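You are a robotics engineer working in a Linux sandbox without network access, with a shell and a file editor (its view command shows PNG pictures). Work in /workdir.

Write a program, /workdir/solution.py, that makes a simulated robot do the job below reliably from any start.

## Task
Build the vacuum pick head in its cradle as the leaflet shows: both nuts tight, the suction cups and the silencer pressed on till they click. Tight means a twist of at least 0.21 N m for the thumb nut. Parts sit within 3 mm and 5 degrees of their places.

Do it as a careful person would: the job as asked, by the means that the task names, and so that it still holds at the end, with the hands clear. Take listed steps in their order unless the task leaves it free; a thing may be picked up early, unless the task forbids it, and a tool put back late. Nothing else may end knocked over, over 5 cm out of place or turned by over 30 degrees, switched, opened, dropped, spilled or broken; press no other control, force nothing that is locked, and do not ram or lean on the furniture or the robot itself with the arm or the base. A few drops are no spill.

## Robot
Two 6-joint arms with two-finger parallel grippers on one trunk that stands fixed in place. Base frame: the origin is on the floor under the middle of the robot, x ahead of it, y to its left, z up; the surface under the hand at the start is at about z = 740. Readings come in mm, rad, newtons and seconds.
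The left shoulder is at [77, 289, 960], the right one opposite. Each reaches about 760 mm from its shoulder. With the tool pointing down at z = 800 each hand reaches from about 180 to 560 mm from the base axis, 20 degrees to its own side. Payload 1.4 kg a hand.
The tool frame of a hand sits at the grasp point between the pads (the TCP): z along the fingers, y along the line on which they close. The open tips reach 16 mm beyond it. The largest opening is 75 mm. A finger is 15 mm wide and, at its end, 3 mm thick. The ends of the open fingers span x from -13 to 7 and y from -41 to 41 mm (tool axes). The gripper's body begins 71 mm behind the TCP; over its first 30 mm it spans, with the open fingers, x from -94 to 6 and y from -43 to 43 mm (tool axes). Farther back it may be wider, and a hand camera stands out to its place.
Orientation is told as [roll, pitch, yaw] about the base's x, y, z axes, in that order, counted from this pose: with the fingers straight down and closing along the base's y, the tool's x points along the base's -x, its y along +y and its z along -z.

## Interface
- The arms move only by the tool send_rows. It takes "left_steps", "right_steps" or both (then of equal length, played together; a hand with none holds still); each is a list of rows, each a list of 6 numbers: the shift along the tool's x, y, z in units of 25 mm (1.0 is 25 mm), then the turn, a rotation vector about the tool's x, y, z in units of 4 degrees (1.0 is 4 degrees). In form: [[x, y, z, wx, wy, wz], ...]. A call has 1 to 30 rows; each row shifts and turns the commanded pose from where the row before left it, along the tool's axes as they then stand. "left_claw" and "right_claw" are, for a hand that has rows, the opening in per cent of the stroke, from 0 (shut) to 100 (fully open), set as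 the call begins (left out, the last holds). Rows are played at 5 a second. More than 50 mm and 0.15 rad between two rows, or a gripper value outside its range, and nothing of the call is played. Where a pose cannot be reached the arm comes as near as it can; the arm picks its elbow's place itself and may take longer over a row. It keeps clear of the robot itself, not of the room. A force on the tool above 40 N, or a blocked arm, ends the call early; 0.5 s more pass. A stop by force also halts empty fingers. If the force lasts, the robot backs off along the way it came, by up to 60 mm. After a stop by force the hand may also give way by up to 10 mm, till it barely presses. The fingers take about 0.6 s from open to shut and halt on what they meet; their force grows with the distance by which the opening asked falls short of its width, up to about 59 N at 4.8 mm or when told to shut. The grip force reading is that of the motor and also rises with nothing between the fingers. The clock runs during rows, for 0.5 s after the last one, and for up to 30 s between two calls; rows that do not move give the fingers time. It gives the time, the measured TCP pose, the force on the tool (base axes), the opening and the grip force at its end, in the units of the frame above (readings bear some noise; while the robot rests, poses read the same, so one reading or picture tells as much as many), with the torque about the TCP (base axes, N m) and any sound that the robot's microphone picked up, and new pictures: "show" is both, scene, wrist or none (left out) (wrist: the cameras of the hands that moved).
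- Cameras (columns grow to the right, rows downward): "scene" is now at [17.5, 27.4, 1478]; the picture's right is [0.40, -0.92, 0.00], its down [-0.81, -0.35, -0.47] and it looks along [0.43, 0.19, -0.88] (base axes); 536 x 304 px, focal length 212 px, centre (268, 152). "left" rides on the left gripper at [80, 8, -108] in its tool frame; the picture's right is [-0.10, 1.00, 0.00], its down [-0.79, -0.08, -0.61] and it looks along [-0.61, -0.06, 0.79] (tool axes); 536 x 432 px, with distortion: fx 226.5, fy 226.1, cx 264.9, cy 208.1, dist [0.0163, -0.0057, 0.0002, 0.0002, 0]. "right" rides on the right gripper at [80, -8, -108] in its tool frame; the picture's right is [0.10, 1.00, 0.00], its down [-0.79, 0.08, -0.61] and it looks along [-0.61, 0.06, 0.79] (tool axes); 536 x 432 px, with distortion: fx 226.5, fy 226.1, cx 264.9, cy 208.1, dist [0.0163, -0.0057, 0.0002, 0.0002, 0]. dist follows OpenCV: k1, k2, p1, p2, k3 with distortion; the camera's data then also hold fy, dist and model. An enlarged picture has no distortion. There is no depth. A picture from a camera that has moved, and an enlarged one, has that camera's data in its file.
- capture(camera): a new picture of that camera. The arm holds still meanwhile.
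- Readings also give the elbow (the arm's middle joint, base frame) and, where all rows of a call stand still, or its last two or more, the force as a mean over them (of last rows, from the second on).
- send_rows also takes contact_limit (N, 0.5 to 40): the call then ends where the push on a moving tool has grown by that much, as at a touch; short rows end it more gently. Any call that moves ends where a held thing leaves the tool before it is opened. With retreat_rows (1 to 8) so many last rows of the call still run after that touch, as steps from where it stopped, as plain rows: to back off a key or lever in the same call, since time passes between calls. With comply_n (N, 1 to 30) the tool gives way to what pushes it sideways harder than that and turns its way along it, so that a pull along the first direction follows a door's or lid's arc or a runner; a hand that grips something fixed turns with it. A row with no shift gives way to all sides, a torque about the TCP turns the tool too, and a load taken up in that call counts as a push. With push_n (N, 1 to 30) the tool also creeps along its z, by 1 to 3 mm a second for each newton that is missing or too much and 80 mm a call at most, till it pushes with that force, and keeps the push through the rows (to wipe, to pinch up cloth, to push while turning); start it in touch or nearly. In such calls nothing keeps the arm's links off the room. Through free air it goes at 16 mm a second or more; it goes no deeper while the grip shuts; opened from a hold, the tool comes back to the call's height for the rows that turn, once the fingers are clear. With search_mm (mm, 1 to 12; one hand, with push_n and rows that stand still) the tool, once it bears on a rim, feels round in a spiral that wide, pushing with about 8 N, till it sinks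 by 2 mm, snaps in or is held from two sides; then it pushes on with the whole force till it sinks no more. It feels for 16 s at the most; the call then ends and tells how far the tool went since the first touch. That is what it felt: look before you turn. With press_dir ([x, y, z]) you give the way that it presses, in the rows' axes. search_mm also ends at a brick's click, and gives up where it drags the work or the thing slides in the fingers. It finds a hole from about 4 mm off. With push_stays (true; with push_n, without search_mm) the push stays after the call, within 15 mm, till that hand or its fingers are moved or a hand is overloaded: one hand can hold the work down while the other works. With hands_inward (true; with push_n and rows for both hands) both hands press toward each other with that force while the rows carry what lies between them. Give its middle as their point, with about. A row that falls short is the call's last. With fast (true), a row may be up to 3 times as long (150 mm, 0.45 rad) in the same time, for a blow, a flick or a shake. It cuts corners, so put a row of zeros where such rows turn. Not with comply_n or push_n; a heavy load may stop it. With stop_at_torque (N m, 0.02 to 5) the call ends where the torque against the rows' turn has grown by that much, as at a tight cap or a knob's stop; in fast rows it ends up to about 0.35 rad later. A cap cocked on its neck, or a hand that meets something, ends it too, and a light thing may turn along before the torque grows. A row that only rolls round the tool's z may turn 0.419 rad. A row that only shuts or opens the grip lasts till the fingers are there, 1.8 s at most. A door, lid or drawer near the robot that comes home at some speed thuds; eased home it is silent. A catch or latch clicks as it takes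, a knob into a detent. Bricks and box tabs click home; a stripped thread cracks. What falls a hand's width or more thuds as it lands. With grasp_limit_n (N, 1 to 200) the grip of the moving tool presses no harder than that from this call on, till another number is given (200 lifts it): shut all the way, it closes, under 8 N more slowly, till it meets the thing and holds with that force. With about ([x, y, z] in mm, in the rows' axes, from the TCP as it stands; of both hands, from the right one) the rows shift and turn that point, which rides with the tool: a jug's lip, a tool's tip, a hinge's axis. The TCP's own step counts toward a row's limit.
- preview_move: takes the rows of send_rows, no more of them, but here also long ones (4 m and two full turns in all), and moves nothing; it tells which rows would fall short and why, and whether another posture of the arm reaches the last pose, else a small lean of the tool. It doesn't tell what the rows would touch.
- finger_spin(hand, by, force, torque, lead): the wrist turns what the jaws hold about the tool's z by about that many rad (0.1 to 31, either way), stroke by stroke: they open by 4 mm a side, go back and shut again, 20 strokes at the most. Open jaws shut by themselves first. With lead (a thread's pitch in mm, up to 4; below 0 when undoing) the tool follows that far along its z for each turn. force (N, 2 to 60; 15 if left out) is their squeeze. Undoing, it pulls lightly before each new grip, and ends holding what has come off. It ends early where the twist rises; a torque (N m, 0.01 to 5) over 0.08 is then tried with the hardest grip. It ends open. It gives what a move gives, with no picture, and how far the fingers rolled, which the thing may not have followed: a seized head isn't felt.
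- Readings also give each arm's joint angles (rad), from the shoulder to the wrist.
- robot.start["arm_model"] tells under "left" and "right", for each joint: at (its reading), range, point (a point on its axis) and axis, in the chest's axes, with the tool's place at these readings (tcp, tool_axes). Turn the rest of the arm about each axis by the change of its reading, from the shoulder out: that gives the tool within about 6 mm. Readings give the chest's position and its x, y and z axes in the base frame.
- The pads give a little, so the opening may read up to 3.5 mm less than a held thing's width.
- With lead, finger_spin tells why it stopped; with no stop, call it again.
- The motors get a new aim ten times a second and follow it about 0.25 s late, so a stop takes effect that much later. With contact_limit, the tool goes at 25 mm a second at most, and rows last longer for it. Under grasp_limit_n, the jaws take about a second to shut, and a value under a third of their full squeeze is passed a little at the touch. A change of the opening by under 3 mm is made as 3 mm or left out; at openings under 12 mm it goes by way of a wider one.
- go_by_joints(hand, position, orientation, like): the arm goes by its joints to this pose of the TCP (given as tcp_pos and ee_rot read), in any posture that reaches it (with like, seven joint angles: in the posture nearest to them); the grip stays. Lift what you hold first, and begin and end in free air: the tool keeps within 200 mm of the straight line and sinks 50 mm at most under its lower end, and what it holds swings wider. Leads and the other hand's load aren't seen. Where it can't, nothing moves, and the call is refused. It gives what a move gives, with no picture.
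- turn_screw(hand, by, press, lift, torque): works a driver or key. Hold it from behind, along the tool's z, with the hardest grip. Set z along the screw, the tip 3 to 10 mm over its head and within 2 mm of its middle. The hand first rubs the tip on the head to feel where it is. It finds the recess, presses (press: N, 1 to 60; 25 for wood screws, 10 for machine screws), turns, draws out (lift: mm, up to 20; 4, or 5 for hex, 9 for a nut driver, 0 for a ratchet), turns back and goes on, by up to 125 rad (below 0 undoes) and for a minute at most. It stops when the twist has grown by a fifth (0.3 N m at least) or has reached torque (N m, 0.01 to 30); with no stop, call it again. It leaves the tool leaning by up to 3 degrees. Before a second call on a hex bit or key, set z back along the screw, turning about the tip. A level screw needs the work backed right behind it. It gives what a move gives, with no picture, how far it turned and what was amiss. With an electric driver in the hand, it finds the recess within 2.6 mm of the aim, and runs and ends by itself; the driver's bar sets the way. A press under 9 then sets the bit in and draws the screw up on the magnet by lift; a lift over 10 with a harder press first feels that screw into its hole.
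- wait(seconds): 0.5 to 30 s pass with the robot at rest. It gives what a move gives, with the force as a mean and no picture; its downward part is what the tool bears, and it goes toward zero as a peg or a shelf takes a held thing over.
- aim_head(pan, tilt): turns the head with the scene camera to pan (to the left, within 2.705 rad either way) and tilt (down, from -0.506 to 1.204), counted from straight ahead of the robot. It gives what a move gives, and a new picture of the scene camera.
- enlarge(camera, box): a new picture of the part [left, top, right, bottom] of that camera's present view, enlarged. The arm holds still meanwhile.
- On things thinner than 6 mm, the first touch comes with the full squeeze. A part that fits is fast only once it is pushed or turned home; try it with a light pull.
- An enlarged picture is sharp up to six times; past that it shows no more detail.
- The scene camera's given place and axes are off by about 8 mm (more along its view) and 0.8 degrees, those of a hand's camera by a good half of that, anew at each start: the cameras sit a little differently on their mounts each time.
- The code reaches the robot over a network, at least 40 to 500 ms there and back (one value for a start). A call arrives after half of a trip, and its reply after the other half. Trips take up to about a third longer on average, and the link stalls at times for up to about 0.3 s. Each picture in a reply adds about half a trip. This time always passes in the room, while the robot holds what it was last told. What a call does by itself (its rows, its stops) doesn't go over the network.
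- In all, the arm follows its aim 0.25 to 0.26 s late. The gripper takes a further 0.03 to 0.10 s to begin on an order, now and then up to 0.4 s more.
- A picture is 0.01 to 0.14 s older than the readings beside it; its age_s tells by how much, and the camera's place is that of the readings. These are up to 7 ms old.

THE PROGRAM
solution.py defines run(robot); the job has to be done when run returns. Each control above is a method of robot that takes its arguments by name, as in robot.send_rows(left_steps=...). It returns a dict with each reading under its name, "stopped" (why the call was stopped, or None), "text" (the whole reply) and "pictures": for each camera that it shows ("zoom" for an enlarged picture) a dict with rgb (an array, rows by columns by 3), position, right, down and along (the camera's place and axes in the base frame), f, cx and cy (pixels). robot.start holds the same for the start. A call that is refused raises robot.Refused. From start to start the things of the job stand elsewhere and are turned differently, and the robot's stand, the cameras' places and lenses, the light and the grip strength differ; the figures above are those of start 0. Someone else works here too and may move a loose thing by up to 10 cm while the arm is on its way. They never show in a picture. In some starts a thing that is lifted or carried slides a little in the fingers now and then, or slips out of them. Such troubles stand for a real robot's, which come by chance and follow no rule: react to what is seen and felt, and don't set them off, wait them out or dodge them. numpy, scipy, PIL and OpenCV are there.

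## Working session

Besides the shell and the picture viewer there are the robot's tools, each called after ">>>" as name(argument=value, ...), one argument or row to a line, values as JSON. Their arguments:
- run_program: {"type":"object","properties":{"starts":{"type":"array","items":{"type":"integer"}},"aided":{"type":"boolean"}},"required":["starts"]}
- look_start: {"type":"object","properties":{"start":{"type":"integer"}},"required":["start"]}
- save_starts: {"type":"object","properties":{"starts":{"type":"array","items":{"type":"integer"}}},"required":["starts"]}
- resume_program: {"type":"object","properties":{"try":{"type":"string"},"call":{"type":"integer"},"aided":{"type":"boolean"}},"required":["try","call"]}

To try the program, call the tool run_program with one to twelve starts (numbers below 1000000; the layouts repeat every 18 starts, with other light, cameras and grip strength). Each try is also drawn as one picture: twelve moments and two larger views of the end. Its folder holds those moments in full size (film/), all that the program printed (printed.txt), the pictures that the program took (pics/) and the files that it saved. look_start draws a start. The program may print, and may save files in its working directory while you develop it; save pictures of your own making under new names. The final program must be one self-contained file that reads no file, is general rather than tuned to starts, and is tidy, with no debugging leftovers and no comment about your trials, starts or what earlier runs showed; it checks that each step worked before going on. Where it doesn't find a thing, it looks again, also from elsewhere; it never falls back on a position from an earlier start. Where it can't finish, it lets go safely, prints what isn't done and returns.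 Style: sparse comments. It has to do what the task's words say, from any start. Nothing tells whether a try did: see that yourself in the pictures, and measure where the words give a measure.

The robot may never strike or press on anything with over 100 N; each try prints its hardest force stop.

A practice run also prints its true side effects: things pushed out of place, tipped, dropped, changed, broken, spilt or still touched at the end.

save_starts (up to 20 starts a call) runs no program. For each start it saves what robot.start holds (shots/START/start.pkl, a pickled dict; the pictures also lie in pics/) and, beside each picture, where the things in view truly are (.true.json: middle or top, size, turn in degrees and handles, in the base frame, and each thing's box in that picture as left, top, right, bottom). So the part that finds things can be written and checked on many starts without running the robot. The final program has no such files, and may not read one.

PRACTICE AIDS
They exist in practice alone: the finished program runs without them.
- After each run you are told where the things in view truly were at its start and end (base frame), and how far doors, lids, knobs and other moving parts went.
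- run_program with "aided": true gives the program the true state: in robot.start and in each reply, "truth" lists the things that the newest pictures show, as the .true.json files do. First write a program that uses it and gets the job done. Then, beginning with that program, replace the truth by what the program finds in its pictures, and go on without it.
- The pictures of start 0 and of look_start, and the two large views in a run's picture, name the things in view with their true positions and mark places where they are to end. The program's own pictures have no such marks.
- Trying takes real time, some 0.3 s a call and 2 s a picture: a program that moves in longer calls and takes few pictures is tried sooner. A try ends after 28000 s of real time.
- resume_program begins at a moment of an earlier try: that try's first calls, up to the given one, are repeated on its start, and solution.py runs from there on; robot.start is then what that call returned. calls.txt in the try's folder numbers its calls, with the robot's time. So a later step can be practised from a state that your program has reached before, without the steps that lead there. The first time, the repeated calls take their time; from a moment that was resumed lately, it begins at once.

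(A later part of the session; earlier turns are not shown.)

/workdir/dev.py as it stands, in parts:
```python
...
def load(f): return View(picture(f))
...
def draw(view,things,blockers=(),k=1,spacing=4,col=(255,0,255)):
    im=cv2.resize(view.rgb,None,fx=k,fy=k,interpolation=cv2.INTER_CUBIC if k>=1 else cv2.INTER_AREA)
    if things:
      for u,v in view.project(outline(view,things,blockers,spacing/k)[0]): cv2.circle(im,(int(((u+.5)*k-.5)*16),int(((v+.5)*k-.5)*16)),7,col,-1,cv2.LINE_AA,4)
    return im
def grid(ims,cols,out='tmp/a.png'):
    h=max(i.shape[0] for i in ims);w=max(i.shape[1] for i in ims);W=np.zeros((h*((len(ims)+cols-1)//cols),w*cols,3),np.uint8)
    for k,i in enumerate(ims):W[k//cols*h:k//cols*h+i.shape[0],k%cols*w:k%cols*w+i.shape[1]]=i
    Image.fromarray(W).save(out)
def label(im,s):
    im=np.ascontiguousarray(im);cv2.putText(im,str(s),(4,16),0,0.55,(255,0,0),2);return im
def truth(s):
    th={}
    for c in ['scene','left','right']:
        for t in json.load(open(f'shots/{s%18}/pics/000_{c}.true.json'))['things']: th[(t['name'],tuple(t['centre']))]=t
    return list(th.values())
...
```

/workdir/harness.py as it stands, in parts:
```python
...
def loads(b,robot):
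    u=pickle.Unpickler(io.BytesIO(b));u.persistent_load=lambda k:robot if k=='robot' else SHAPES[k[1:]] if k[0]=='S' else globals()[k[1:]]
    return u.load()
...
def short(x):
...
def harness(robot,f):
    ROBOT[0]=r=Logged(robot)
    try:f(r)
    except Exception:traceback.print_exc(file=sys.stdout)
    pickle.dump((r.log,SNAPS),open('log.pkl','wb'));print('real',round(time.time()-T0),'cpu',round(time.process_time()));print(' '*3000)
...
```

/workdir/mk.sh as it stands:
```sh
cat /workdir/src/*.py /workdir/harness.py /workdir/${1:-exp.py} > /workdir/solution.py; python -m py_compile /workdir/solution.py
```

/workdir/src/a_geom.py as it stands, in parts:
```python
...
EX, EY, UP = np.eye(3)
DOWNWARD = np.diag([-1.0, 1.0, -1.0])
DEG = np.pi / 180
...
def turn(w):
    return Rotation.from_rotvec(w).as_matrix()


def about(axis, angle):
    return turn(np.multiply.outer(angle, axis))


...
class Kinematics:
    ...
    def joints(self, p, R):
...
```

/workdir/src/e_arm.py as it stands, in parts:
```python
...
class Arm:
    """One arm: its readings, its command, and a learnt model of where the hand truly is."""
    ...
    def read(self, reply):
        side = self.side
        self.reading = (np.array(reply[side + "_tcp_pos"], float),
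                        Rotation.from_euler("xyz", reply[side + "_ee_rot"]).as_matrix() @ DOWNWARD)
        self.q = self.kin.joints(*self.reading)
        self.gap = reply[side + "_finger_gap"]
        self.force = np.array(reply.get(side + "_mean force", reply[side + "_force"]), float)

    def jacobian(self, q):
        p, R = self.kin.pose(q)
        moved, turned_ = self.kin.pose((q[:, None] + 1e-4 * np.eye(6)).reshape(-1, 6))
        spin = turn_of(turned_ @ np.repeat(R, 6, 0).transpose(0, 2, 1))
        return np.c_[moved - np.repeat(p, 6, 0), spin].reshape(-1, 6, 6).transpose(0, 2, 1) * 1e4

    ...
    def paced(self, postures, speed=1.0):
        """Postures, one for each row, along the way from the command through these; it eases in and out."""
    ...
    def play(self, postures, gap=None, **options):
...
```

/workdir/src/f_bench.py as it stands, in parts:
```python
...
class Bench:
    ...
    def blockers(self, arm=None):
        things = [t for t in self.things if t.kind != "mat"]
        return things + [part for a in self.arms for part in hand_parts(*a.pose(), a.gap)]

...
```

>>> run_program(
  starts=[0,2],
  aided=true,
)

```text
start 0: the program ran to its end; ended at 211 s after 112 calls; force stops 0; side effects: none; picture: runs/014_start0/film.png
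truly, at the start (base frame, mm): build cradle middle [401.0, 290.0, 764.0], turned -176.0 degrees; carrier bar middle [400.0, 405.0, 782.0], turned 0.0 degrees; vacuum manifold middle [400.0, 480.0, 758.0], turned 0.0 degrees; clamp plate middle [400.0, 555.0, 759.0], turned 0.0 degrees; bronze filter middle [297.0, -184.0, 751.0], turned -43.0 degrees; cup stem middle [534.0, 110.0, 770.0], turned -61.0 degrees; bronze filter middle [450.0, -27.0, 751.0], turned 81.0 degrees; cup stem middle [544.0, 144.0, 770.0], turned -159.0 degrees; bronze filter middle [284.0, -142.0, 751.0], turned -58.0 degrees; cup stem middle [478.0, 63.0, 770.0], turned 165.0 degrees; bronze filter middle [313.0, -65.0, 751.0], turned -93.0 degrees; cup stem middle [422.0, 83.0, 770.0], turned 42.0 degrees; venturi cartridge middle [546.0, -142.0, 769.0], turned -9.0 degrees; suction cup middle [332.0, 37.0, 758.0], turned 96.0 degrees; suction cup middle [326.0, -129.0, 758.0], turned -148.0 degrees; suction cup middle [400.0, -36.0, 758.0], turned -79.0 degrees
truly, at the end (base frame, mm): build cradle middle [401.0, 290.0, 764.0], turned -176.0 degrees; carrier bar middle [410.0, 290.0, 801.0], turned 3.0 degrees; vacuum manifold middle [411.0, 355.0, 765.0], turned 1.0 degrees; clamp plate middle [400.0, 555.0, 759.0], turned 0.0 degrees; bronze filter middle [297.0, -184.0, 751.0], turned -43.0 degrees; bronze filter middle [450.0, -27.0, 751.0], turned 81.0 degrees; bronze filter middle [284.0, -142.0, 751.0], turned -58.0 degrees; venturi cartridge middle [546.0, -142.0, 769.0], turned -9.0 degrees; suction cup middle [332.0, 37.0, 758.0], turned 96.0 degrees; suction cup middle [326.0, -129.0, 758.0], turned -148.0 degrees; suction cup middle [400.0, -36.0, 758.0], turned -79.0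 degrees; suction cup middle [366.0, -157.0, 758.0], turned -79.0 degrees; silencer middle [467.0, -59.0, 759.0], turned 133.0 degrees; thumb nut middle [288.0, -4.0, 754.0], turned 73.0 degrees; thumb nut middle [273.0, -86.0, 754.0], turned 66.0 degrees; kit board middle [400.0, 200.0, 747.0], turned -90.0 degrees

start 2: the program ran to its end; ended at 200 s after 123 calls; force stops 0; side effects: none; picture: runs/014_start2/film.png
truly, at the start (base frame, mm): build cradle middle [420.0, 250.0, 764.0], turned -90.0 degrees; carrier bar middle [400.0, 455.0, 782.0], turned 0.0 degrees; vacuum manifold middle [400.0, 530.0, 758.0], turned 0.0 degrees; clamp plate middle [400.0, 605.0, 759.0], turned 0.0 degrees; bronze filter middle [306.0, -20.0, 751.0], turned 164.0 degrees; cup stem middle [505.0, 292.0, 770.0], turned -135.0 degrees; bronze filter middle [334.0, -82.0, 751.0], turned 85.0 degrees; cup stem middle [494.0, 200.0, 770.0], turned -90.0 degrees; bronze filter middle [400.0, -72.0, 751.0], turned 57.0 degrees; cup stem middle [482.0, -50.0, 770.0], turned 7.0 degrees; bronze filter middle [295.0, 67.0, 751.0], turned -105.0 degrees; cup stem middle [337.0, 127.0, 770.0], turned 53.0 degrees; venturi cartridge middle [575.0, -83.0, 763.0], turned -127.0 degrees; suction cup middle [467.0, 22.0, 758.0], turned -1.0 degrees; suction cup middle [385.0, -111.0, 758.0], turned 135.0 degrees; suction cup middle [282.0, -147.0, 758.0], turned 115.0 degrees
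truly, at the end (base frame, mm): build cradle middle [420.0, 250.0, 764.0], turned -90.0 degrees; vacuum manifold middle [421.0, 241.0, 799.0], turned -90.0 degrees; clamp plate middle [400.0, 605.0, 759.0], turned 0.0 degrees; bronze filter middle [306.0, -20.0, 751.0], turned 164.0 degrees; bronze filter middle [334.0, -82.0, 751.0], turned 85.0 degrees; bronze filter middle [400.0, -72.0, 751.0], turned 58.0 degrees; cup stem middle [482.0, -50.0, 770.0], turned 7.0 degrees; venturi cartridge middle [575.0, -83.0, 763.0], turned -127.0 degrees; suction cup middle [467.0, 22.0, 758.0], turned -1.0 degrees; suction cup middle [385.0, -111.0, 758.0], turned 135.0 degrees; suction cup middle [282.0, -147.0, 758.0], turned 115.0 degrees; suction cup middle [397.0, -13.0, 758.0], turned 26.0 degrees; silencer middle [447.0, -137.0, 759.0], turned -2.0 degrees; thumb nut middle [288.0, -70.0, 754.0], turned -107.0 degrees; thumb nut middle [333.0, -151.0, 754.0], turned 140.0 degrees; kit board middle [400.0, 250.0, 747.0], turned -90.0 degrees
```

```bash
cd /workdir; cut -c1-900 runs/014_start0/printed.txt | head -120
```

```text
15-15 locate (L) -> v0.81  
16-16 locate (R) -> v0.71  
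['stand[0.0,0.0,0.0]', 'plate[416.7,557.4,755.0]', 'cradle[417.0,291.8,746.0]', 'manifold[416.3,482.1,746.0]', 'bar[416.1,406.8,746.0]', 'rack[524.4,-85.4,746.0]', 'mat[414.9,200.6,740.0]', 'leaflet[618.1,221.9,740.0]', 'basket[592.8,-346.0,740.0]', 'nut[287.2,-85.7,746.0]', 'nut[302.7,-3.3,746.0]', 'filter[310.6,-184.1,746.0]', 'silencer[481.7,-59.2,746.0]', 'filter[327.2,-64.6,746.0]', 'filter[297.8,-142.0,746.0]', 'filter[464.5,-27.1,746.0]', 'cup[339.8,-128.7,746.0]', 'cup[379.7,-156.9,746.0]', 'cup[414.2,-35.6,746.0]', 'cartridge[559.4,-142.7,746.0]', 'cup[346.4,37.9,746.0]', 'stem[437.0,83.5,746.0]', 'stem[549.0,110.1,746.0]', 'stem[559.1,144.1,746.0]', 'stem[492.8,63.1,746.0]']
17-16 transfer (bar[416.1,406.8,746.0] (bar[417.0,291.8,762.0]) range(-30, 31, 10) (L R)) -> (0.02 L g0 bar[417.0,291.8,762.0])  
 17-17 travel (L [-0.3,0.6,1.7,0.9,1.6,-0.3] 44) ->   
 18-18 locate (L) -> v0.79  
 19-19 look (L bar[417.2,407.0,743.0]/0.8) -> 0.96  
 20-22 reach ([416.8,407.0,801.0] R 2.00) -> 0.90 [-0.7,-0.5,-0.9] 
 23-24 reach ([416.8,407.0,769.0] R 1.20 100) -> 0.54 [0.1,0.2,-0.4] 
 25-25 fingers (0 200) ->  29.7 
 27-27 inspect (L) -> 0.88  
17-27 pick (L bar[412.6,406.0,790.5]/1.5 g0) ->   
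 28-28 travel (L [0.0,0.6,1.7,0.8,1.6,0.1]) ->   
 29-29 locate (L) -> v0.74  
  31-30 inspect (L v0.00) -> 0.88  
 30-30 sight (L bar[417.0,291.8,762.0]) -> (0.88 0.99) off [-7.2,-2.0,26.7] miss 7.73 grip [0.8,-0.5,25.4] [0.1,1.3,-57.3] 
 31-36 reach ([417.8,291.8,795.9] R 0.60 100 4) -> 1.32 [1.3,-0.2,-0.1] 
  38-37 inspect (L v0.00) -> 0.90  
 37-37 sight (L bar[417.0,291.8,762.0]) -> (0.90 1.00) off [-0.2,-0.1,7.0] miss 0.42 grip [0.7,-0.5,26.1] [-0.7,1.4,-57.3] 
28-37 bring (L bar[417.0,291.8,762.0] g0 8.50) -> R  
38-38 press ([-0.0,-0.0,-1.0] 8) -> 8.53 bar[425.9,293.4,760.5]/1.6 f [-0.3,0.8,7.6] None 
t: 80.3
left_tcp_pos: [411.8, 290.3, 785.7]
left_ee_rot: [0.033, -0.077, 0.063]
left_force: [-8.9, -0.7, 8.8]
left_mean force: [-0.32, 0.83, 7.62]
left_moment: [-0.15, -0.73, 0.28]
left_finger_gap: 29.7
left_grip_force: 59.0
left_joint angles: [0.035, 0.618, 0.0, 1.813, 0.637, 1.611, 0.096]
left_elbow: [233.0, 293.9, 1175.1]
right_tcp_pos: [333.1, -270.0, 951.7]
right_ee_rot: [0.005, -0.115, 0.002]
right_force: [0.2, -0.6, 0.8]
right_mean force: [0.09, -0.39, 0.7]
right_moment: [0.06, -0.05, 0.01]
right_finger_gap: 75.0
right_grip_force: 0.2
right_joint angles: [0.098, 0.075, 0.0, 1.847, 1.105, 1.578, 0.094]
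right_elbow: [100.0, -296.1, 1223.0]
left joints allow a turn about the tool's z of: [2.269, -1.92]
the left tool went since the first touch: [0.0, -0.1, -0.2]
chest position: [-0.0, -0.0, 960.1]
chest axes: [[1.0, 0.0, 0.0002], [0.0, 1.0, 0.0001], [-0.0002, -0.0001, 1.0]]
head pan, tilt: [0.0, 1.1]
 40-39 inspect (L v0.00) -> 0.91  
39-39 sight (L bar[417.0,291.8,762.0]) -> (0.91 0.90) off [-8.7,0.4,-1.6] miss 8.72 grip [0.8,-0.6,25.8] [-0.7,1.6,-57.3] 
t: 81.7
left_tcp_pos: [411.9, 290.0, 785.8]
left_ee_rot: [0.033, -0.077, 0.061]
left_force: [-5.4, -0.7, 8.3]
left_mean force: [-5.67, -0.69, 8.48]
left_moment: [-0.08, -0.38, 0.17]
left_finger_gap: 29.7
left_grip_force: 59.5
left_joint angles: [0.035, 0.618, 0.0, 1.813, 0.637, 1.611, 0.096]
left_el
every row is in reach
 42-42 fingers (39) ->  38.6 
42-43 release (L g0 bar[417.0,291.8,762.0]) ->   
44-43 transfer (manifold[416.3,482.1,746.0] (manifold[417.0,291.8,784.0]) range(-30, 31, 10) (L R)) -> (0.10 L g0 manifold[417.0,291.8,784.0])  
 44-44 travel (L [-0.4,0.7,1.5,0.9,1.6,-0.4] 58) ->   
 45-45 locate (L) -> v0.75  
 46-46 look (L manifold[416.3,481.6,745.3]/1.3) -> 0.97  
 47-48 reach ([416.4,482.1,789.3] R 2.00) -> 0.20 [0.1,-0.1,-0.4] 
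 49-49 reach ([416.4,482.1,767.3] R 1.20 100) -> 0.70 [0.3,-0.0,0.1] 
 50-50 fingers (0 200) ->  44.2 
 52-52 inspect (L) -> 0.99  
44-52 pick (L manifold[411.7,478.2,784.4]/2.6 g0) ->   
 53-53 travel (L [0.0,0.5,1.7,1.0,1.6,0.1]) ->   
 54-54 locate (L) -> v0.77  
  56-55 inspect (L v0.00) -> 0.99  
 55-55 sight (L manifold[417.0,291.8,784.0]) -> (0.99 1.00) off [-1.6,-3.0,71.2] miss 4.24 grip [-0.1,-0.3,22.0] [0.1,0.3,-57.3] 
 56-61 reach ([416.9,292.0,858.5] R 0.60 100 4) -> 1.60 [1.1,0.4,1.9] 
  63-62 inspect (L v0.00) -> 0.98  
 62-62 sight (L manifold[417.0,291.8,784.0]) -> (0.98 0.98) off [-1.0,-1.1,54.2] miss 1.93 grip [-0.2,-0.4,22.0] [0.6,0.5,-57.3] 
 63-68 reach ([417.0,292.0,858.5] R 0.60 100 4) -> 1.38 [1.2,0.0,1.4] 
  70-69 inspect (L v0.00) -> 0.98  
 69-69 sight (L manifold[417.0,291.8,784.0]) -> (0.98 0.98) off [-1.0,-1.2,53.7] miss 2.02 grip [-0.4,-0.5,22.0] [1.5,0.8,-57.3] 
 70-75 reach ([417.1,292.0,858.6] R 0.60 100 4) -> 0.88 [0.6,0.5,0.3] 
  77-76 inspect (L v0.00) -> 0.99  
 76-76 sight (L manifold[417.0,291.8,784.0]) -> (0.99 0.98) off [-1.2,-0.7,53.0] miss 1.47 grip [-0.7,-0.6,22.0] [2.4,1.1,-57.2] 
53-76 bring (L manifold[417.0,291.8,784.0] g0 52.50) -> R  
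77-77 press ([-0.0,-0.0,-1.0] 8) -> 0.73 manifold[417.6,292.6,836.3]/3.0 f [-1.9,0.6,7.4] None 
t: 141.2
left_tcp_pos: [406.7, 288.8, 855.7]
left_ee_rot: [0.019, 0.052, 0.054]
left_force: [-6.7, 0.6, 6.3]
left_mean force: [-1.9, 0.63, 7.38]
left_moment: [-0.05, -0.52, 0.14]
left_finger_gap: 43.7
left_grip_force: 57.2
left_joint angles: [0.028, 0.588, 0.0, 1.573, 1.035, 1.585, 0.084]
left_elbow: [227.0, 295.1, 1179.9]
right_tcp_pos: [331.6, -269.9, 950.8]
right_ee_rot: [0.003, -0.11, 0.003]
right_force: [-0.1, 0.4, 0.6]
right_mean force: [-0.09, -0.08, 0.13]
right_moment: [0.0, -0.01, 0.01]
right_finger_gap: 75.0
right_grip_force: 0.1
right_joint angles: [0.099, 0.077, 0.0, 1.85, 1.107, 1.578, 0.096]
right_elbow: [100.0, -296.1, 1223.0]
left joints allow a turn about the tool's z of: [2.094, -1.92]
the left tool went since the first touch: [0.4, -0.1, 0.1]
chest position: [0.1, -0.0, 960.1]
chest axes: [[1.0, 0.0, 0.0002], [0.0, 1.0, 0.0001], [-0.0002, -0.0001, 1.0]]
head pan, tilt: [0.0, 1.1]
 79-78 inspect (L v0.00) -> 0.97  
78-78 sight (L manifold[417.0,291.8,784.0]) -> (0.97 1.00) off [-1.3,0.3,51.8] miss 2.08 grip [-1.8,-0.6,22.2] [6.3,1.7,-56.9] 
t: 142.6
left_tcp_pos: [406.8, 288.8, 855.7]
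left_ee_rot: [0.019, 0.052, 0.054]
left_force: [-6.3, 0.0, 6.3]
left_mean force: [-6.54, 0.41, 6.59]
left_moment: [0.04, -0.35, 0.13]
left_finger_gap: 43.7
left_grip_force: 57.6
left_joint angles: [0.03, 0.588, 0.0, 1.571, 1.035, 1.585, 0.084]
left_elbow:
```

```bash
cd /workdir; F='^(right_|chest|head|left_el|left_joint|left joints|left_grip|left_fing|left_mom|left_force|left_ee|every)'; grep -Ev "$F" runs/014_start0/printed.txt | cut -c1-250 | tail -n +76 | head -50; echo; grep -Ev "$F" runs/014_start2/printed.txt | grep -v inspect| cut -c1-250 | tail -n +4| head -80; sed -n '37,39p;76,78p' runs/014_start0/calls.txt
```

```text
 87-90 reach ([327.2,-64.3,767.4] R 1.20 25) -> 0.59 [0.2,-0.4,-0.4] 
 91-91 fingers (0 15) ->  12.9 
 93-93 inspect (L) -> 0.98  
83-93 pick (L filter[326.5,-62.1,777.9] g0) ->   
 94-94 travel (L [0.1,0.4,1.9,0.8,1.6,-0.0]) ->   
 95-95 locate (L) -> v0.59  
  97-96 inspect (L v0.00) -> 0.98  
 96-96 sight (L filter[379.0,289.7,804.0]) -> (0.98 0.40) off [0.4,2.5,20.2] miss 2.53 grip [-2.2,-0.0,18.9] [1.0,-0.4,-57.3] 
 97-100 reach ([377.1,290.0,829.5] R 0.60 25 4) -> 0.56 [-0.0,-0.5,-0.7] 
  102-101 inspect (L v0.00) -> 1.00  
 101-101 sight (L filter[379.0,289.7,804.0]) -> (1.00 0.40) off [0.1,0.5,5.8] miss 0.55 grip [-2.2,0.0,18.9] [1.0,-0.6,-57.3] 
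94-101 bring (L filter[379.0,289.7,804.0] g0 6.50) -> R  
102-102 press ([-0.0,-0.0,-1.0] 8) -> 27.41 filter[387.6,288.7,782.5]/2.9 f [0.3,-0.2,9.6] None 
t: 196.7
left_tcp_pos: [370.1, 286.1, 800.5]
left_mean force: [0.33, -0.24, 9.62]
the left tool went since the first touch: [0.0, 0.0, -1.9]
 104-103 inspect (L v0.00) -> 0.00  
103-103 sight (L filter[379.0,289.7,804.0]) -> (0.00 0.45) off [-8.5,1.4,-21.5] miss 8.60 grip [-2.2,0.0,18.9] [1.0,-0.6,-57.3] 
t: 198.1
left_tcp_pos: [370.1, 286.1, 800.5]
left_mean force: [-0.35, -1.22, 10.66]
 106-106 fingers (23) ->  23.0 
106-107 release (L g0 filter[379.0,289.7,786.5]) ->   
108-107 transfer (filter[310.6,-184.1,746.0] (filter[492.8,296.1,804.0]) range(-20, 21, 10) (L R)) -> (5.86 L g0 filter[492.8,296.1,804.0])  
108-107 transfer (filter[297.8,-142.0,746.0] (filter[492.8,296.1,804.0]) range(-20, 21, 10) (L R)) -> (3.22 L g0 filter[492.8,296.1,804.0])  
108-107 transfer (filter[464.5,-27.1,746.0] (filter[492.8,296.1,804.0]) range(-20, 21, 10) (L R)) -> (3.46 L g0 filter[492.8,296.1,804.0])  
 108-108 travel (L [1.2,1.0,0.9,1.2,1.6,-1.4] 28) ->   
 109-109 locate (L) -> v0.61  
 110-110 look (L filter[292.8,-150.5,747.4]) -> 0.95  
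 111-112 reach ([292.8,-150.5,777.4] R 2.00) -> !a move was refused: row 1 steps farther than a row can; nothing moved [64.6,71.6,95.7] 
108-112 pick (L filter[292.8,-150.5,747.4] g0) -> !a move was refused: row 1 steps farther than a row can; nothing moved  
Traceback (most recent call last):
  File "solution.py", line 955, in play
    reply = self.take(self.robot.send_rows(**{self.side + "_steps": self.rows(postures[k:k + 30])}, **options))
                      ~~~~~~~~~~~~~~~~~~~~^^^^^^^^^^^^^^^^^^^^^^^^^^^^^^^^^^^^^^^^^^^^^^^^^^^^^^^^^^^^^^^^^^^^
  File "solution.py", line 1376, in call
    try:r=getattr(s.r,name)(**k)
          ~~~~~~~~~~~~~~~~~^^^^^
Refused: row 1 steps farther than a row can; nothing moved

During handling of the above exception, another exception occurred:

Traceback (most recent call last):
  File "solution.py", line 1419, in harness

17-16 transfer (bar[398.2,455.7,746.0] (bar[417.3,250.3,762.0]) range(-30, 31, 10) (L R)) -> (0.49 L g0 bar[417.3,250.3,762.0])  
 17-17 travel (L [-0.3,0.8,1.4,1.1,1.6,-0.4] 44) ->   
 18-18 locate (L) -> v0.78  
 19-19 look (L bar[399.0,455.7,745.5]/1.8) -> 0.91  
 20-21 reach ([398.1,455.8,803.5] R 2.00) -> 0.68 [0.0,0.3,-1.9] 
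 22-26 reach ([398.1,455.8,771.5] R 1.20 100) -> 0.50 [0.2,-0.4,-0.1] 
 27-27 fingers (0 200) ->  29.6 
17-29 pick (L bar[397.3,454.7,791.1]/2.0 g0) ->   
 30-30 travel (L [0.3,0.6,1.7,0.9,1.6,-1.4]) ->   
 31-31 locate (L) -> v0.93  
 32-32 sight (L bar[417.3,250.3,762.0]) -> (0.88 0.98) off [-6.7,-8.6,33.3] miss 12.20 grip [-1.9,0.1,27.1] [-0.7,0.2,-57.3] 
 33-38 reach ([417.1,252.5,797.6] R 0.60 100 4) -> 1.46 [0.1,-1.4,-0.3] 
 39-39 sight (L bar[417.3,250.3,762.0]) -> (0.87 0.95) off [1.2,-0.5,7.4] miss 1.40 grip [-1.9,0.0,27.4] [-1.0,0.4,-57.3] 
 40-40 reach ([417.1,252.6,797.8] R 0.60 100 4) -> 0.57 [0.2,0.2,-1.3] 
 41-41 sight (L bar[417.3,250.3,762.0]) -> (0.86 0.97) off [-0.2,-0.5,7.5] miss 0.72 grip [-1.9,0.0,27.3] [-0.8,0.5,-57.3] 
30-41 bring (L bar[417.3,250.3,762.0] g0 8.50) -> R  
42-42 press ([-0.0,-0.0,-1.0] 8) -> 4.67 bar[418.9,250.5,764.8]/3.0 f [-0.7,-0.1,7.4] None 
t: 90.4
left_tcp_pos: [425.0, 244.2, 789.0]
left_mean force: [-0.73, -0.06, 7.43]
the left tool went since the first touch: [0.1, 0.1, 0.7]
43-43 sight (L bar[417.3,250.3,762.0]) -> (0.84 0.98) off [0.4,1.0,2.6] miss 1.48 grip [-3.2,-0.1,27.7] [3.0,0.7,-57.2] 
t: 91.5
left_tcp_pos: [424.9, 244.0, 788.9]
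left_mean force: [-3.23, 0.26, 7.82]
 46-46 fingers (39) ->  39.7 
46-47 release (L g0 bar[417.3,250.3,762.0]) ->   
48-47 transfer (manifold[398.8,531.0,746.0] (manifold[417.3,250.3,784.0]) range(-30, 31, 10) (L R)) -> (0.60 L g0 manifold[417.3,250.3,784.0])  
 48-48 travel (L [-0.5,0.9,1.1,1.3,1.6,-0.6] 58) ->   
 49-49 locate (L) -> v0.70  
 50-50 look (L manifold[398.3,530.7,747.7]/1.3) -> 0.93  
 51-53 reach ([398.4,531.2,791.7] R 2.00) -> 1.14 [1.1,0.0,-0.5] 
 54-59 reach ([398.4,531.2,769.7] R 1.20 100) -> 1.21 [-0.2,0.6,1.0] 
 60-60 fingers (0 200) ->  43.9 
48-62 pick (L manifold[395.9,528.7,789.1]/2.8 g0) ->   
 63-63 travel (L [0.3,0.6,1.5,1.2,1.6,-1.4]) ->   
 64-64 locate (L) -> v0.92  
 65-65 sight (L manifold[417.3,250.3,784.0]) -> (0.97 0.98) off [8.9,-3.0,63.5] miss 10.32 grip [-0.9,-0.3,24.2] [-0.3,0.7,-57.3] 
 66-68 reach ([417.3,251.3,860.7] R 0.60 100 4) -> 0.55 [-0.3,-0.2,-0.1] 
 69-69 sight (L manifold[417.3,250.3,784.0]) -> (0.97 0.99) off [0.3,-0.4,52.3] miss 1.17 grip [-0.9,-0.4,24.2] [-0.3,0.9,-57.3] 
 70-71 reach ([417.3,251.3,860.7] R 0.60 100 4) -> 0.54 [-0.2,0.5,0.0] 
 72-72 sight (L manifold[417.3,250.3,784.0]) -> (0.96 1.00) off [-0.7,-0.2,52.4] miss 0.98 grip [-0.9,-0.4,24.2] [-0.2,1.0,-57.3] 
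 73-75 reach ([417.3,251.3,860.7] R 0.60 100 4) -> 0.52 [0.1,0.4,1.1] 
 76-76 sight (L manifold[417.3,250.3,784.0]) -> (0.97 1.00) off [-0.3,-0.3,53.6] miss 0.66 grip [-0.9,-0.5,24.2] [-0.2,1.1,-57.3] 
63-76 bring (L manifold[417.3,250.3,784.0] g0 52.50) -> R  
77-77 press ([-0.0,-0.0,-1.0] 8) -> 26.92 manifold[417.9,251.4,810.7]/2.4 f [-0.6,0.3,2.2] stopped in row 3 (left hand): it sank and bears again, or is held from two sides; the commanded pose is now the measured one 
t: 133.9
left_tcp_pos: [425.3, 247.9, 832.1]
left_mean force: [-0.6, 0.28, 2.25]
the left tool went since the first touch: [0.0, 0.4, -9.8]
stopped in row 3 (left hand): it sank and bears again, or is held from two sides; the commanded pose is now the measured one
78-78 sight (L manifold[417.3,250.3,784.0]) -> (0.93 0.97) off [-0.1,1.1,26.4] miss 1.94 grip [-2.0,-0.5,24.5] [3.0,1.4,-57.2] 
t: 135.0
left_tcp_pos: [425.4, 247.8, 832.0]
left_mean force: [0.58, -0.06, -0.23]
 81-81 fingers (53) ->  52.7 
81-82 release (L g0 manifold[417.3,250.3,784.0]) ->   
83-82 transfer (filter[289.9,67.2,746.0] (filter[417.0,212.3,804.0]) range(-20, 21, 10) (L R)) -> (2.69 L g0 filter[417.0,212.3,804.0])  
83-82 transfer (filter[300.0,-20.3,746.0] (filter[417.0,212.3,804.0]) range(-20, 21, 10) (L R)) -> (2.69 L g0 filter[417.0,212.3,804.0])  
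83-82 transfer (filter[327.6,-82.7,746.0] (filter[417.0,212.3,804.0]) range(-20, 21, 10) (L R)) -> (3.24 L g0 filter[417.0,212.3,804.0])  
83-82 transfer (filter[393.7,-73.1,746.0] (filter[417.0,212.3,804.0]) range(-20, 21, 10) (L R)) -> (4.76 L g0 filter[417.0,212.3,804.0])  
 83-83 travel (L [0.7,0.7,1.6,1.0,1.6,-0.0] 28) ->   
 84-84 locate (L) -> v0.52  
 85-85 look (L filter[292.6,76.3,746.6]) -> 0.96  
 86-86 reach ([292.6,76.3,776.6] R 2.00) -> 0.97 [0.3,0.9,0.1] 
 87-87 reach ([292.6,76.3,767.6] R 1.20 25) -> 1.19 [0.8,0.4,0.9] 
 88-88 fingers (0 15) ->  12.8 
83-90 pick (L filter[293.0,77.3,779.0] g0) ->   
 91-91 travel (L [0.2,0.8,1.3,1.2,1.6,-0.0]) ->   
 92-92 locate (L) -> v0.49  
 93-93 sight (L filter[417.0,212.3,804.0]) -> (0.92 0.14) off [1.1,1.0,34.1] miss 1.54 grip [0.8,0.1,19.9] [-2.0,-0.1,-57.3] 
 94-99 reach ([417.1,212.2,830.4] R 0.60 25 4) -> 1.33 [1.1,-0.3,2.2] 
 100-100 sight (L filter[417.0,212.3,804.0]) -> (0.95 0.15) off [0.6,1.5,8.9] miss 1.63 grip [0.5,-0.1,19.7] [-2.0,-0.4,-57.3] 
 101-106 reach ([416.8,212.5,830.3] R 0.60 25 4) -> 1.10 [0.9,-0.5,1.6] 
 107-107 sight (L filter[417.0,212.3,804.0]) -> (0.86 0.18) off [0.7,0.8,8.7] miss 1.08 grip [0.5,-0.2,19.2] [-2.8,-0.7,-57.2] 
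 108-113 reach ([416.6,212.7,829.7] R 0.60 25 4) -> 1.47 [0.6,-1.4,0.7] 
 114-114 sight (L filter[417.0,212.3,804.0]) -> (0.91 0.20) off [1.3,-0.3,8.2] miss 1.36 grip [1.5,-0.2,18.1] [-4.7,-0.9,-57.1] 
91-114 bring (L filter[417.0,212.3,804.0] g0 6.50) -> R  
115-115 press ([-0.0,-0.0,-1.0] 8) -> 0.12 filter[416.3,209.4,812.1]/3.8 f [1.2,-1.4,10.6] None 
t: 190.7
37 61.8 s enlarge
38 80.3 s send_rows
39 80.6 s enlarge
76 124.0 s enlarge
77 141.2 s send_rows
78 141.4 s enlarge
```

View /workdir/runs/014_start0/film.png

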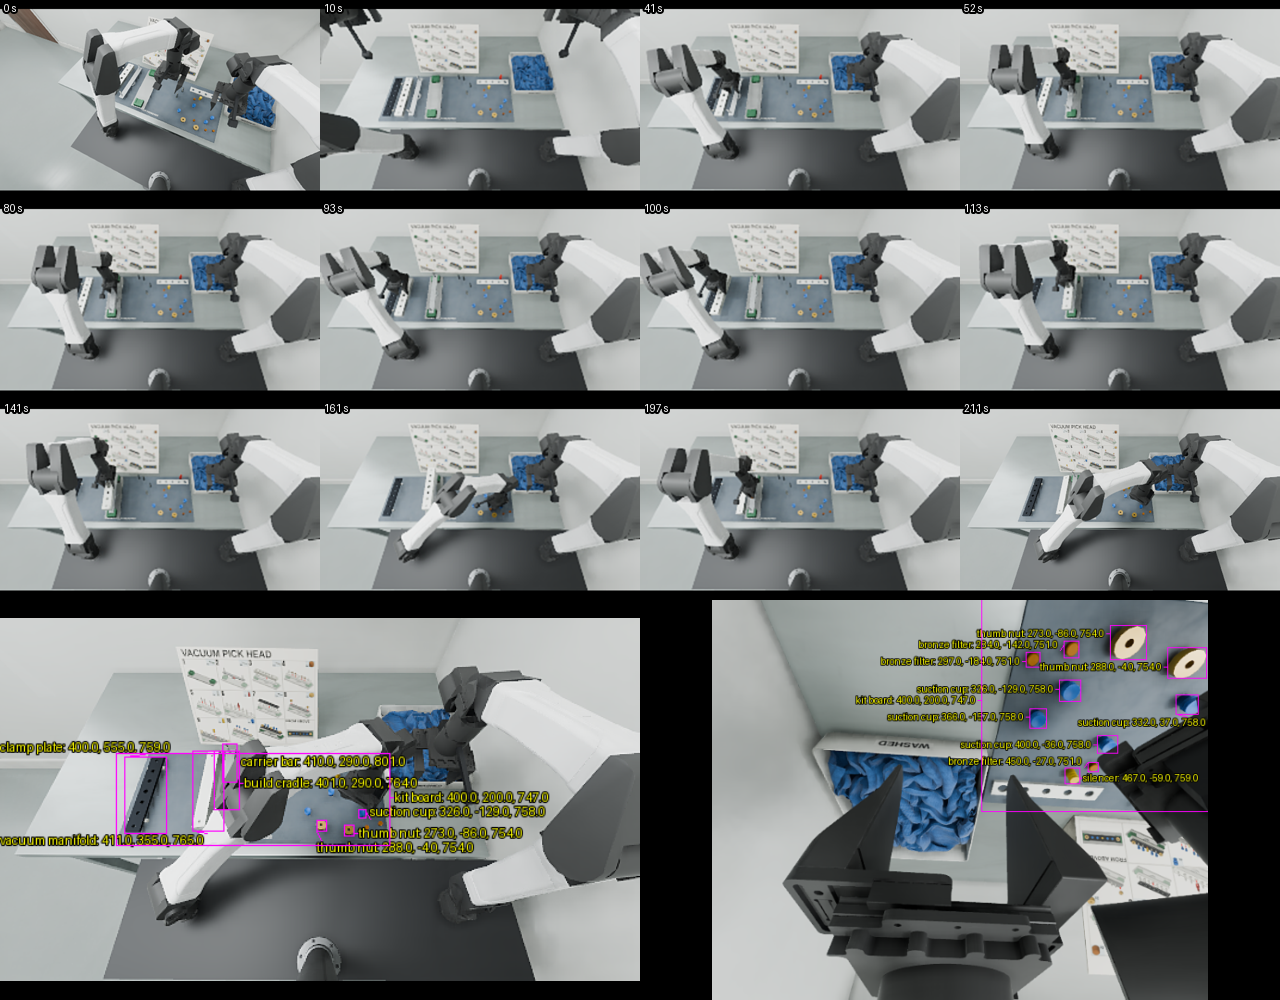

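```bash
cd /workdir; export OMP_NUM_THREADS=1 OPENBLAS_NUM_THREADS=1; F='^(right_|chest|head|left_el|left_joint|left joints|left_grip|left_fing|left_mom|left_force|left_ee|every|t:|left_)'; grep -Ev "$F" runs/014_start2/printed.txt | grep -v inspect| cut -c1-200 | tail -n +70| head -30
cat >> dev.py <<'E'
exec(open('/workdir/harness.py').read());np.set_printoptions(precision=3)
def runlog(d):
    L,S=pickle.load(open(d+'/log.pkl','rb'));return L,S
class Replay:
    class Refused(Exception):pass
    def __init__(s,d,L,n):s.d=d;s.L=L;s.n=n;s.views=[]
    def __getattr__(s,name):
        def call(**k):
            nm,_,r=s.L[s.n];assert nm==name,(s.n,nm,name);r=dict(r)
            r['pictures']={c:dict(p,rgb=np.array(Image.open(picfile(s.d,s.L,s.n)).convert('RGB'))) for c,p in r['pictures'].items()};s.n+=1;return r
        return call
def picfile(d,L,n):
    F=[f for f in sorted(glob.glob(d+'/pics/*.png'),key=lambda f:int(f.split('/')[-1].split('_')[0])) if '/000_' not in f]
    return F[sum(len(l[2]['pictures']) for l in L[1:n] if isinstance(l[2],dict))]
def snapat(d,name,n,LS={}):
    if d not in LS:LS[d]=runlog(d)
    L,S=LS[d];r=Replay(d,L,n)
    return loads([s for s in S if s[0]==name and s[1]==n][-1][2],r)
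E
cat > t23.py <<'E'
from dev import *
for s in (0,2):
    L,S=runlog(f'runs/014_start{s}');st=pickle.load(open(f'shots/{s}/start.pkl','rb'))
    class Rb:start=st
    a=Arm(Rb,'left');p,R=a.command;X=[];Y=[]
    for n,(name,k,r) in enumerate(L[1:38],1):
        if name!='send_rows':continue
        for row in k['left_steps']:p=p+R@np.array(row[:3])*25;R=R@turn(np.array(row[3:])*4*DEG)
        a.read(r);lead=a.kin.joints(p,R)-a.q;J=a.jacobian(a.q[None])[0];tau=-J.T@np.r_[np.array(r['left_force'])/1000,r['left_moment']]
        if s==0:print(n,(lead*1e3).round(),tau.round(2),r['left_force'])
        X.append(lead);Y.append(tau)
    X=np.array(X);Y=np.array(Y);print([np.polyfit(X[:,j],Y[:,j],1).round(2).tolist() for j in range(6)],[np.corrcoef(X[:,j],Y[:,j])[0,1].round(2) for j in range(6)])
E
python t23.py
```

```text
115-115 press ([-0.0,-0.0,-1.0] 8) -> 0.12 filter[416.3,209.4,812.1]/3.8 f [1.2,-1.4,10.6] None 
the left tool went since the first touch: [-0.1, 0.0, -0.1]
116-116 sight (L filter[417.0,212.3,804.0]) -> (0.98 0.21) off [2.6,-0.7,8.3] miss 2.66 grip [1.6,0.1,17.9] [-5.0,-1.1,-57.1] 
 119-119 fingers (23) ->  23.1 
119-120 release (L g0 filter[417.0,212.3,786.5]) ->   
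121-120 transfer (filter[300.0,-20.3,746.0] (filter[417.9,326.3,804.0]) range(-20, 21, 10) (L R)) -> (2.69 L g0 filter[417.9,326.3,804.0])  
121-120 transfer (filter[327.6,-82.7,746.0] (filter[417.9,326.3,804.0]) range(-20, 21, 10) (L R)) -> (3.24 L g0 filter[417.9,326.3,804.0])  
121-120 transfer (filter[393.7,-73.1,746.0] (filter[417.9,326.3,804.0]) range(-20, 21, 10) (L R)) -> (4.76 L g0 filter[417.9,326.3,804.0])  
 121-121 travel (L [0.9,1.0,1.1,1.2,1.6,-0.0] 28) ->   
 122-122 locate (L) -> v0.59  
 123-123 look (L filter[308.3,-11.8,746.2]) -> 0.39  
121-123 pick (L filter[308.3,-11.8,746.2] g0) -> !the filter is not where it was  
Traceback (most recent call last):
  File "solution.py", line 1419, in harness
    try:f(r)
        ~^^^
  File "solution.py", line 1436, in job
    b.pick(arm,thing,grip);R=b.bring(arm,goal,grip,depth+2.5)
    ~~~~~~^^^^^^^^^^^^^^^^
  File "solution.py", line 1407, in g
    try:r=f(self,*a,**k);return r
          ~^^^^^^^^^^^^^
  File "solution.py", line 1296, in pick
    raise Failed(f"the {thing.kind} is not where it was")
<run_path>.Failed: the filter is not where it was
real 479 cpu 45
                                                                                                                                                                                                        
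1 [ -6. -12.   5. -12.  -5.  -4.] [-0.14  0.2   0.53  0.34  0.03 -0.02] [1.2, -0.1, 1.3]
14 [ 7. 12.  4. 12. -3. -5.] [ 0.36  0.52  1.26  0.68 -0.22  0.03] [2.8, 1.5, 2.0]
17 [-4. 11. -7. -9.  8. -6.] [-0.01 -0.49 -1.57 -1.17  0.12 -0.13] [-4.4, -1.5, 0.3]
20 [ -3.  10.  15. -13.  14.  -9.] [-0.52  0.5   0.31 -0.04  0.31 -0.13] [0.6, -1.5, 1.5]
21 [-4. 12.  2.  0. 12. -8.] [-0.35  0.36  0.86  0.51  0.23 -0.04] [2.6, -0.3, 0.1]
22 [ -3. -11.  -5.  -4.   6.  -4.] [-0.38  0.06  1.39  1.18  0.28 -0.  ] [4.8, 0.4, -2.0]
23 [ -3.  11.  13. -14.  -1.  -4.] [-0.22  0.95  0.61 -0.02  0.05 -0.  ] [0.7, -0.4, 2.7]
24 [-3. 12.  9. -8. -7. -2.] [ 0.05  1.31  1.4   0.48 -0.09  0.08] [2.4, 1.0, 2.6]
25 [-1. 13.  9. -8. -2. -1.] [-0.02  1.39  1.04  0.2  -0.14  0.03] [1.0, 0.3, 3.4]
26 [ -3. -30. -16.  16.  -1.  -6.] [-0.   -2.11 -1.04  0.38  0.07 -0.05] [0.4, 0.0, -6.7]
28 [ 1. -7.  3.  8. 16.  7.] [ 0.15 -0.45 -0.07  0.2  -0.03  0.05] [0.7, 0.5, -1.6]
31 [ 4.  1.  1.  8. 12.  6.] [ 0.16 -0.12  0.47  0.43 -0.04  0.08] [2.0, 0.6, -1.1]
32 [  3.   1. -11.  11.   3.   4.] [ 0.1  -0.67 -1.03 -0.52 -0.07  0.11] [-2.3, 0.6, -0.9]
33 [ -1. -16. -15.   9.  -1.  -5.] [ 0.24 -0.85 -0.26  0.27 -0.08  0.03] [0.7, 0.7, -3.0]
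34 [ -1. -17. -18.   9.  -1.  -3.] [ 0.11 -1.22 -0.95 -0.11 -0.06 -0.01] [-1.0, 0.3, -3.3]
35 [  2. -17. -16.   8.  -0.   2.] [-0.13 -1.12 -0.2   0.46  0.02  0.02] [1.4, -0.3, -4.1]
36 [  2. -19.  -3.  10.   4.  -5.] [-0.04 -0.62  0.38  0.71  0.01 -0.06] [2.4, -0.3, -3.2]
[[43.62, -0.0], [55.39, 0.01], [57.1, 0.29], [10.46, 0.22], [11.25, -0.01], [10.15, 0.03]] [np.float64(0.63), np.float64(0.82), np.float64(0.67), np.float64(0.21), np.float64(0.55), np.float64(0.73)]
[[23.89, -0.09], [26.0, -0.32], [64.21, 0.13], [31.72, -0.1], [5.44, 0.08], [5.45, -0.02]] [np.float64(0.33), np.float64(0.5), np.float64(0.6), np.float64(0.46), np.float64(0.39), np.float64(0.27)]
```

```bash
cd /workdir; export OMP_NUM_THREADS=1 OPENBLAS_NUM_THREADS=1; cat > show.py <<'E'
"""show.py rundir n [n...]: re-run the vision step that began at call n, with overlay. n suffixed r: raw"""
from dev import *
d=glob.glob('runs/'+sys.argv[1].replace('_','_start'))[0];L,S=runlog(d);ims=[]
V=[];_v=Arm.view
def view(s,p):V.append(_v(s,p));return V[-1]
Arm.view=view
for a in sys.argv[2:]:
    n=int(a.strip('r'))
    names=[s[0] for s in S if s[1]==n and s[0] in('locate','look','inspect','sight','check','verify')]
    if a.endswith('r') or not names:ims.append(label(np.array(Image.open(picfile(d,L,n)).convert('RGB')),n));continue
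    b,args,k=snapat(d,names[-1],n);r=getattr(b,names[-1])(*args,**k);print(n,names[-1],short(args),short(r))
    ims.append(label(draw(V[-1],[t for t in b.things if t.kind!='stand'],b.blockers(),k=1,spacing=6),n))
grid(ims,min(3,len(ims)) if len(ims)!=4 else 2)
E
python show.py 014_2 41 43 76 78 84 85 90 92 93
```

```text
41 sight (L bar[417.3,250.3,762.0]) (0.86 0.97)
43 sight (L bar[417.3,250.3,762.0]) (0.84 0.98)
76 sight (L manifold[417.3,250.3,784.0]) (0.97 1.00)
78 sight (L manifold[417.3,250.3,784.0]) (0.93 0.97)
84 locate (L) v0.52
85 look (L filter[292.6,76.3,746.6]) 0.96
90 inspect (L) 0.95
92 locate (L) v0.49
93 sight (L filter[417.0,212.3,804.0]) (0.92 0.14)
```

View /workdir/tmp/a.png

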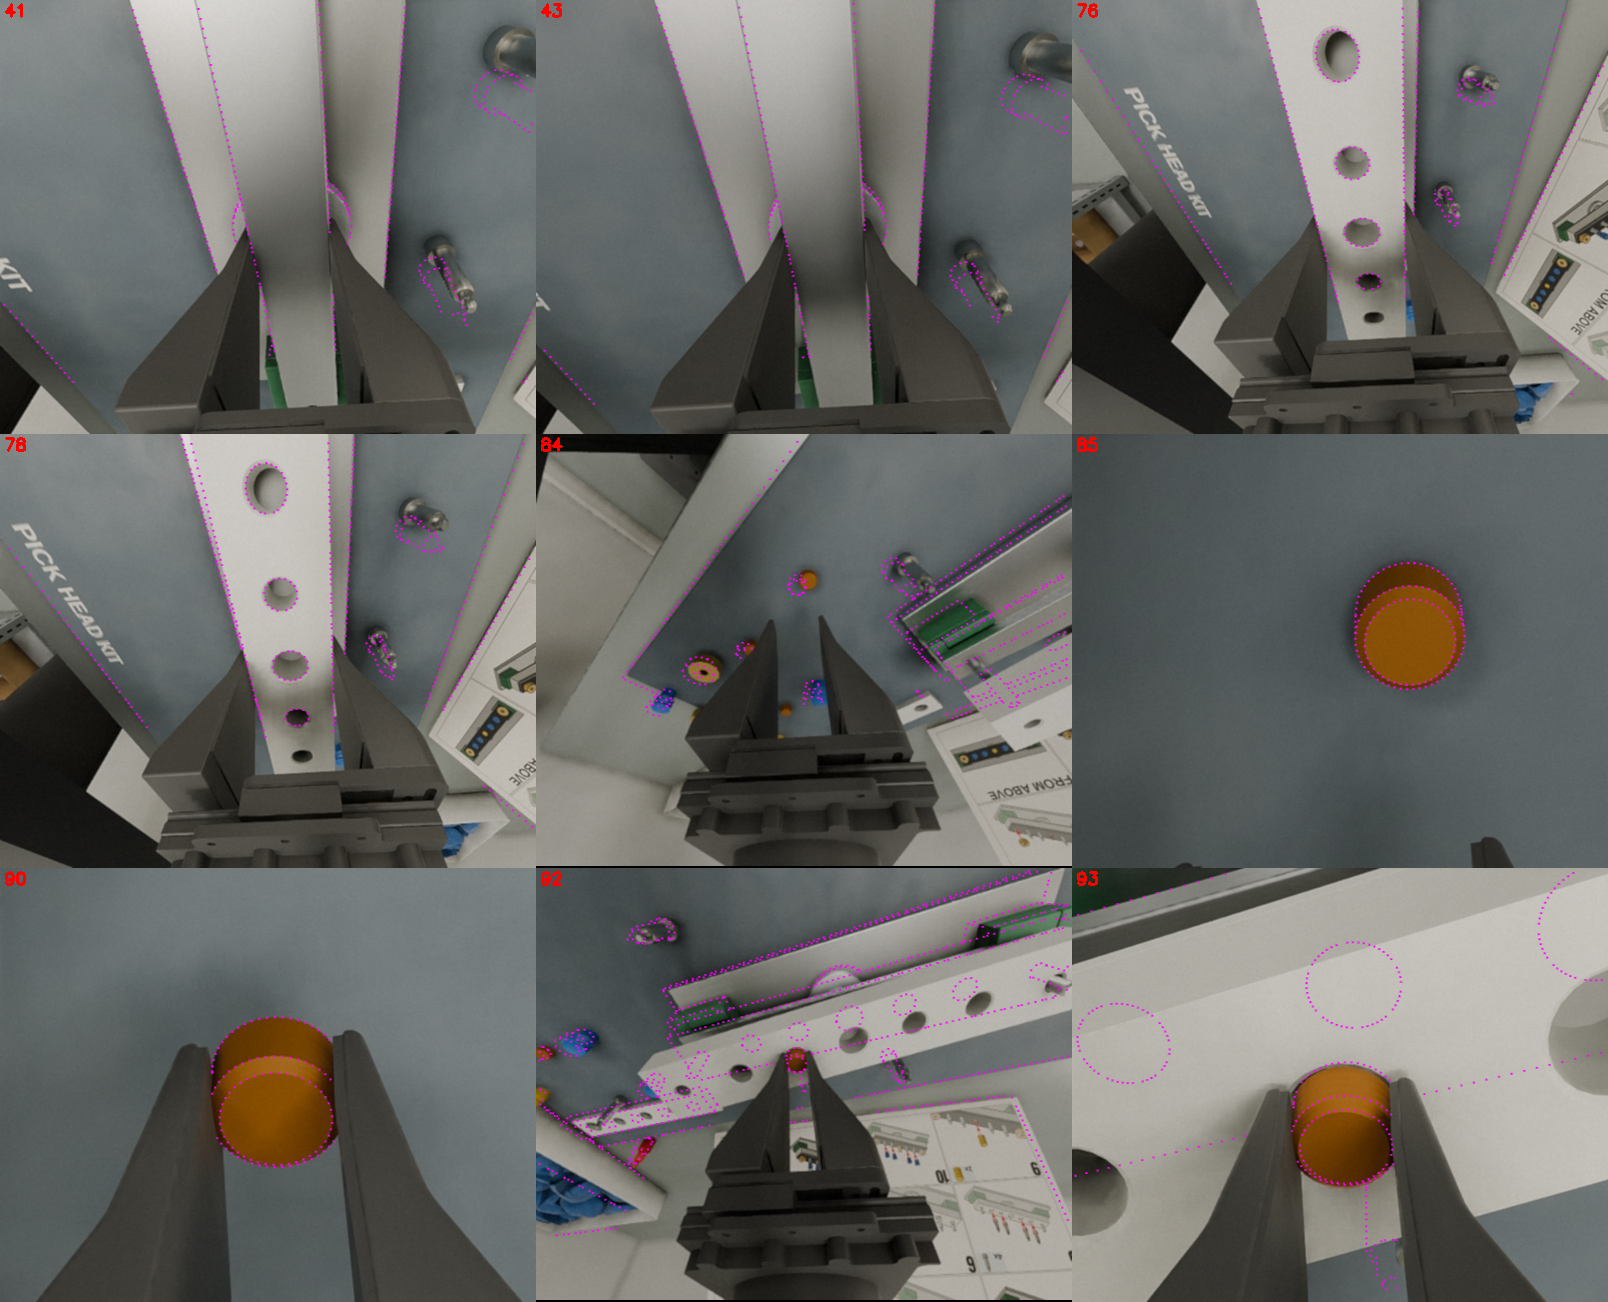

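```bash
cd /workdir; python -c "
from dev import *
for s in (1,7):print([(t['name'],t['centre']) for t in truth(s) if t['centre'][1]>100])"
cat > exp.py <<'E'
def job(robot):
    b=Bench(robot);a=b.left;T={t['name']:np.array(t['centre']) for t in robot.start['truth']}
    c=T['build cradle'];p=np.array([c[0]-20,c[1]+130,800.]);K=np.array([80,80,80,25,10,10.]);D=[]
    for yaw in (0,1.4):
        R=about(UP,yaw)@DOWNWARD
        a.play(a.paced([a.kin.joints(p+70*UP,R),a.kin.joints(p,R)]),0)
        for z in range(785,735,-4):
            a.play([a.kin.joints(np.r_[p[:2],z],R)])
            if a.reading[0][2]-z>13:break
        q0=a.q;J=a.jacobian(q0[None])[0]
        for F in ([0,0,-5],[0,0,-10],[0,0,-18],[0,0,-26],[5,0,-24],[-5,0,-24],[0,0,-24],[0,5,-24],[0,-5,-24],[0,0,-24],[0,0,-14],[0,0,-5]):
            t=q0+J[:3].T@F/1000/K;s=a.aim
            r=a.play(list(np.linspace(s,t,6)[1:])+[t]*2);D.append((a.aim,a.q,a.force,r['left_moment']));print(F,a.force,r['left_moment'],((a.q-q0)*1e3).round(),a.reading[0],a.stopped)
        a.play(a.paced([q0,a.kin.joints(p+70*UP,R)]))
    pickle.dump(D,open('k.pkl','wb'))
def run(robot):
    harness(robot,job)
E
sh mk.sh
```

```text
[('carrier bar', [450.0, 305.0, 782.0]), ('vacuum manifold', [423.0, 385.0, 758.0]), ('clamp plate', [450.0, 455.0, 759.0])]
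[('build cradle', [325.0, 232.0, 764.0]), ('carrier bar', [350.0, 455.0, 782.0]), ('vacuum manifold', [350.0, 530.0, 758.0]), ('clamp plate', [350.0, 605.0, 759.0]), ('cup stem', [452.0, 345.0, 770.0]), ('cup stem', [541.0, 234.0, 761.0])]
```

```bash
cd /workdir; sed -i "s/c=T\['build cradle'\];p=np.array(\[c\[0\]-20,c\[1\]+130,800.\])/p=np.array([440,215,800.])/; s/;T={t\['name'\].*$//" exp.py; sh mk.sh
```

```text
(no output)
```

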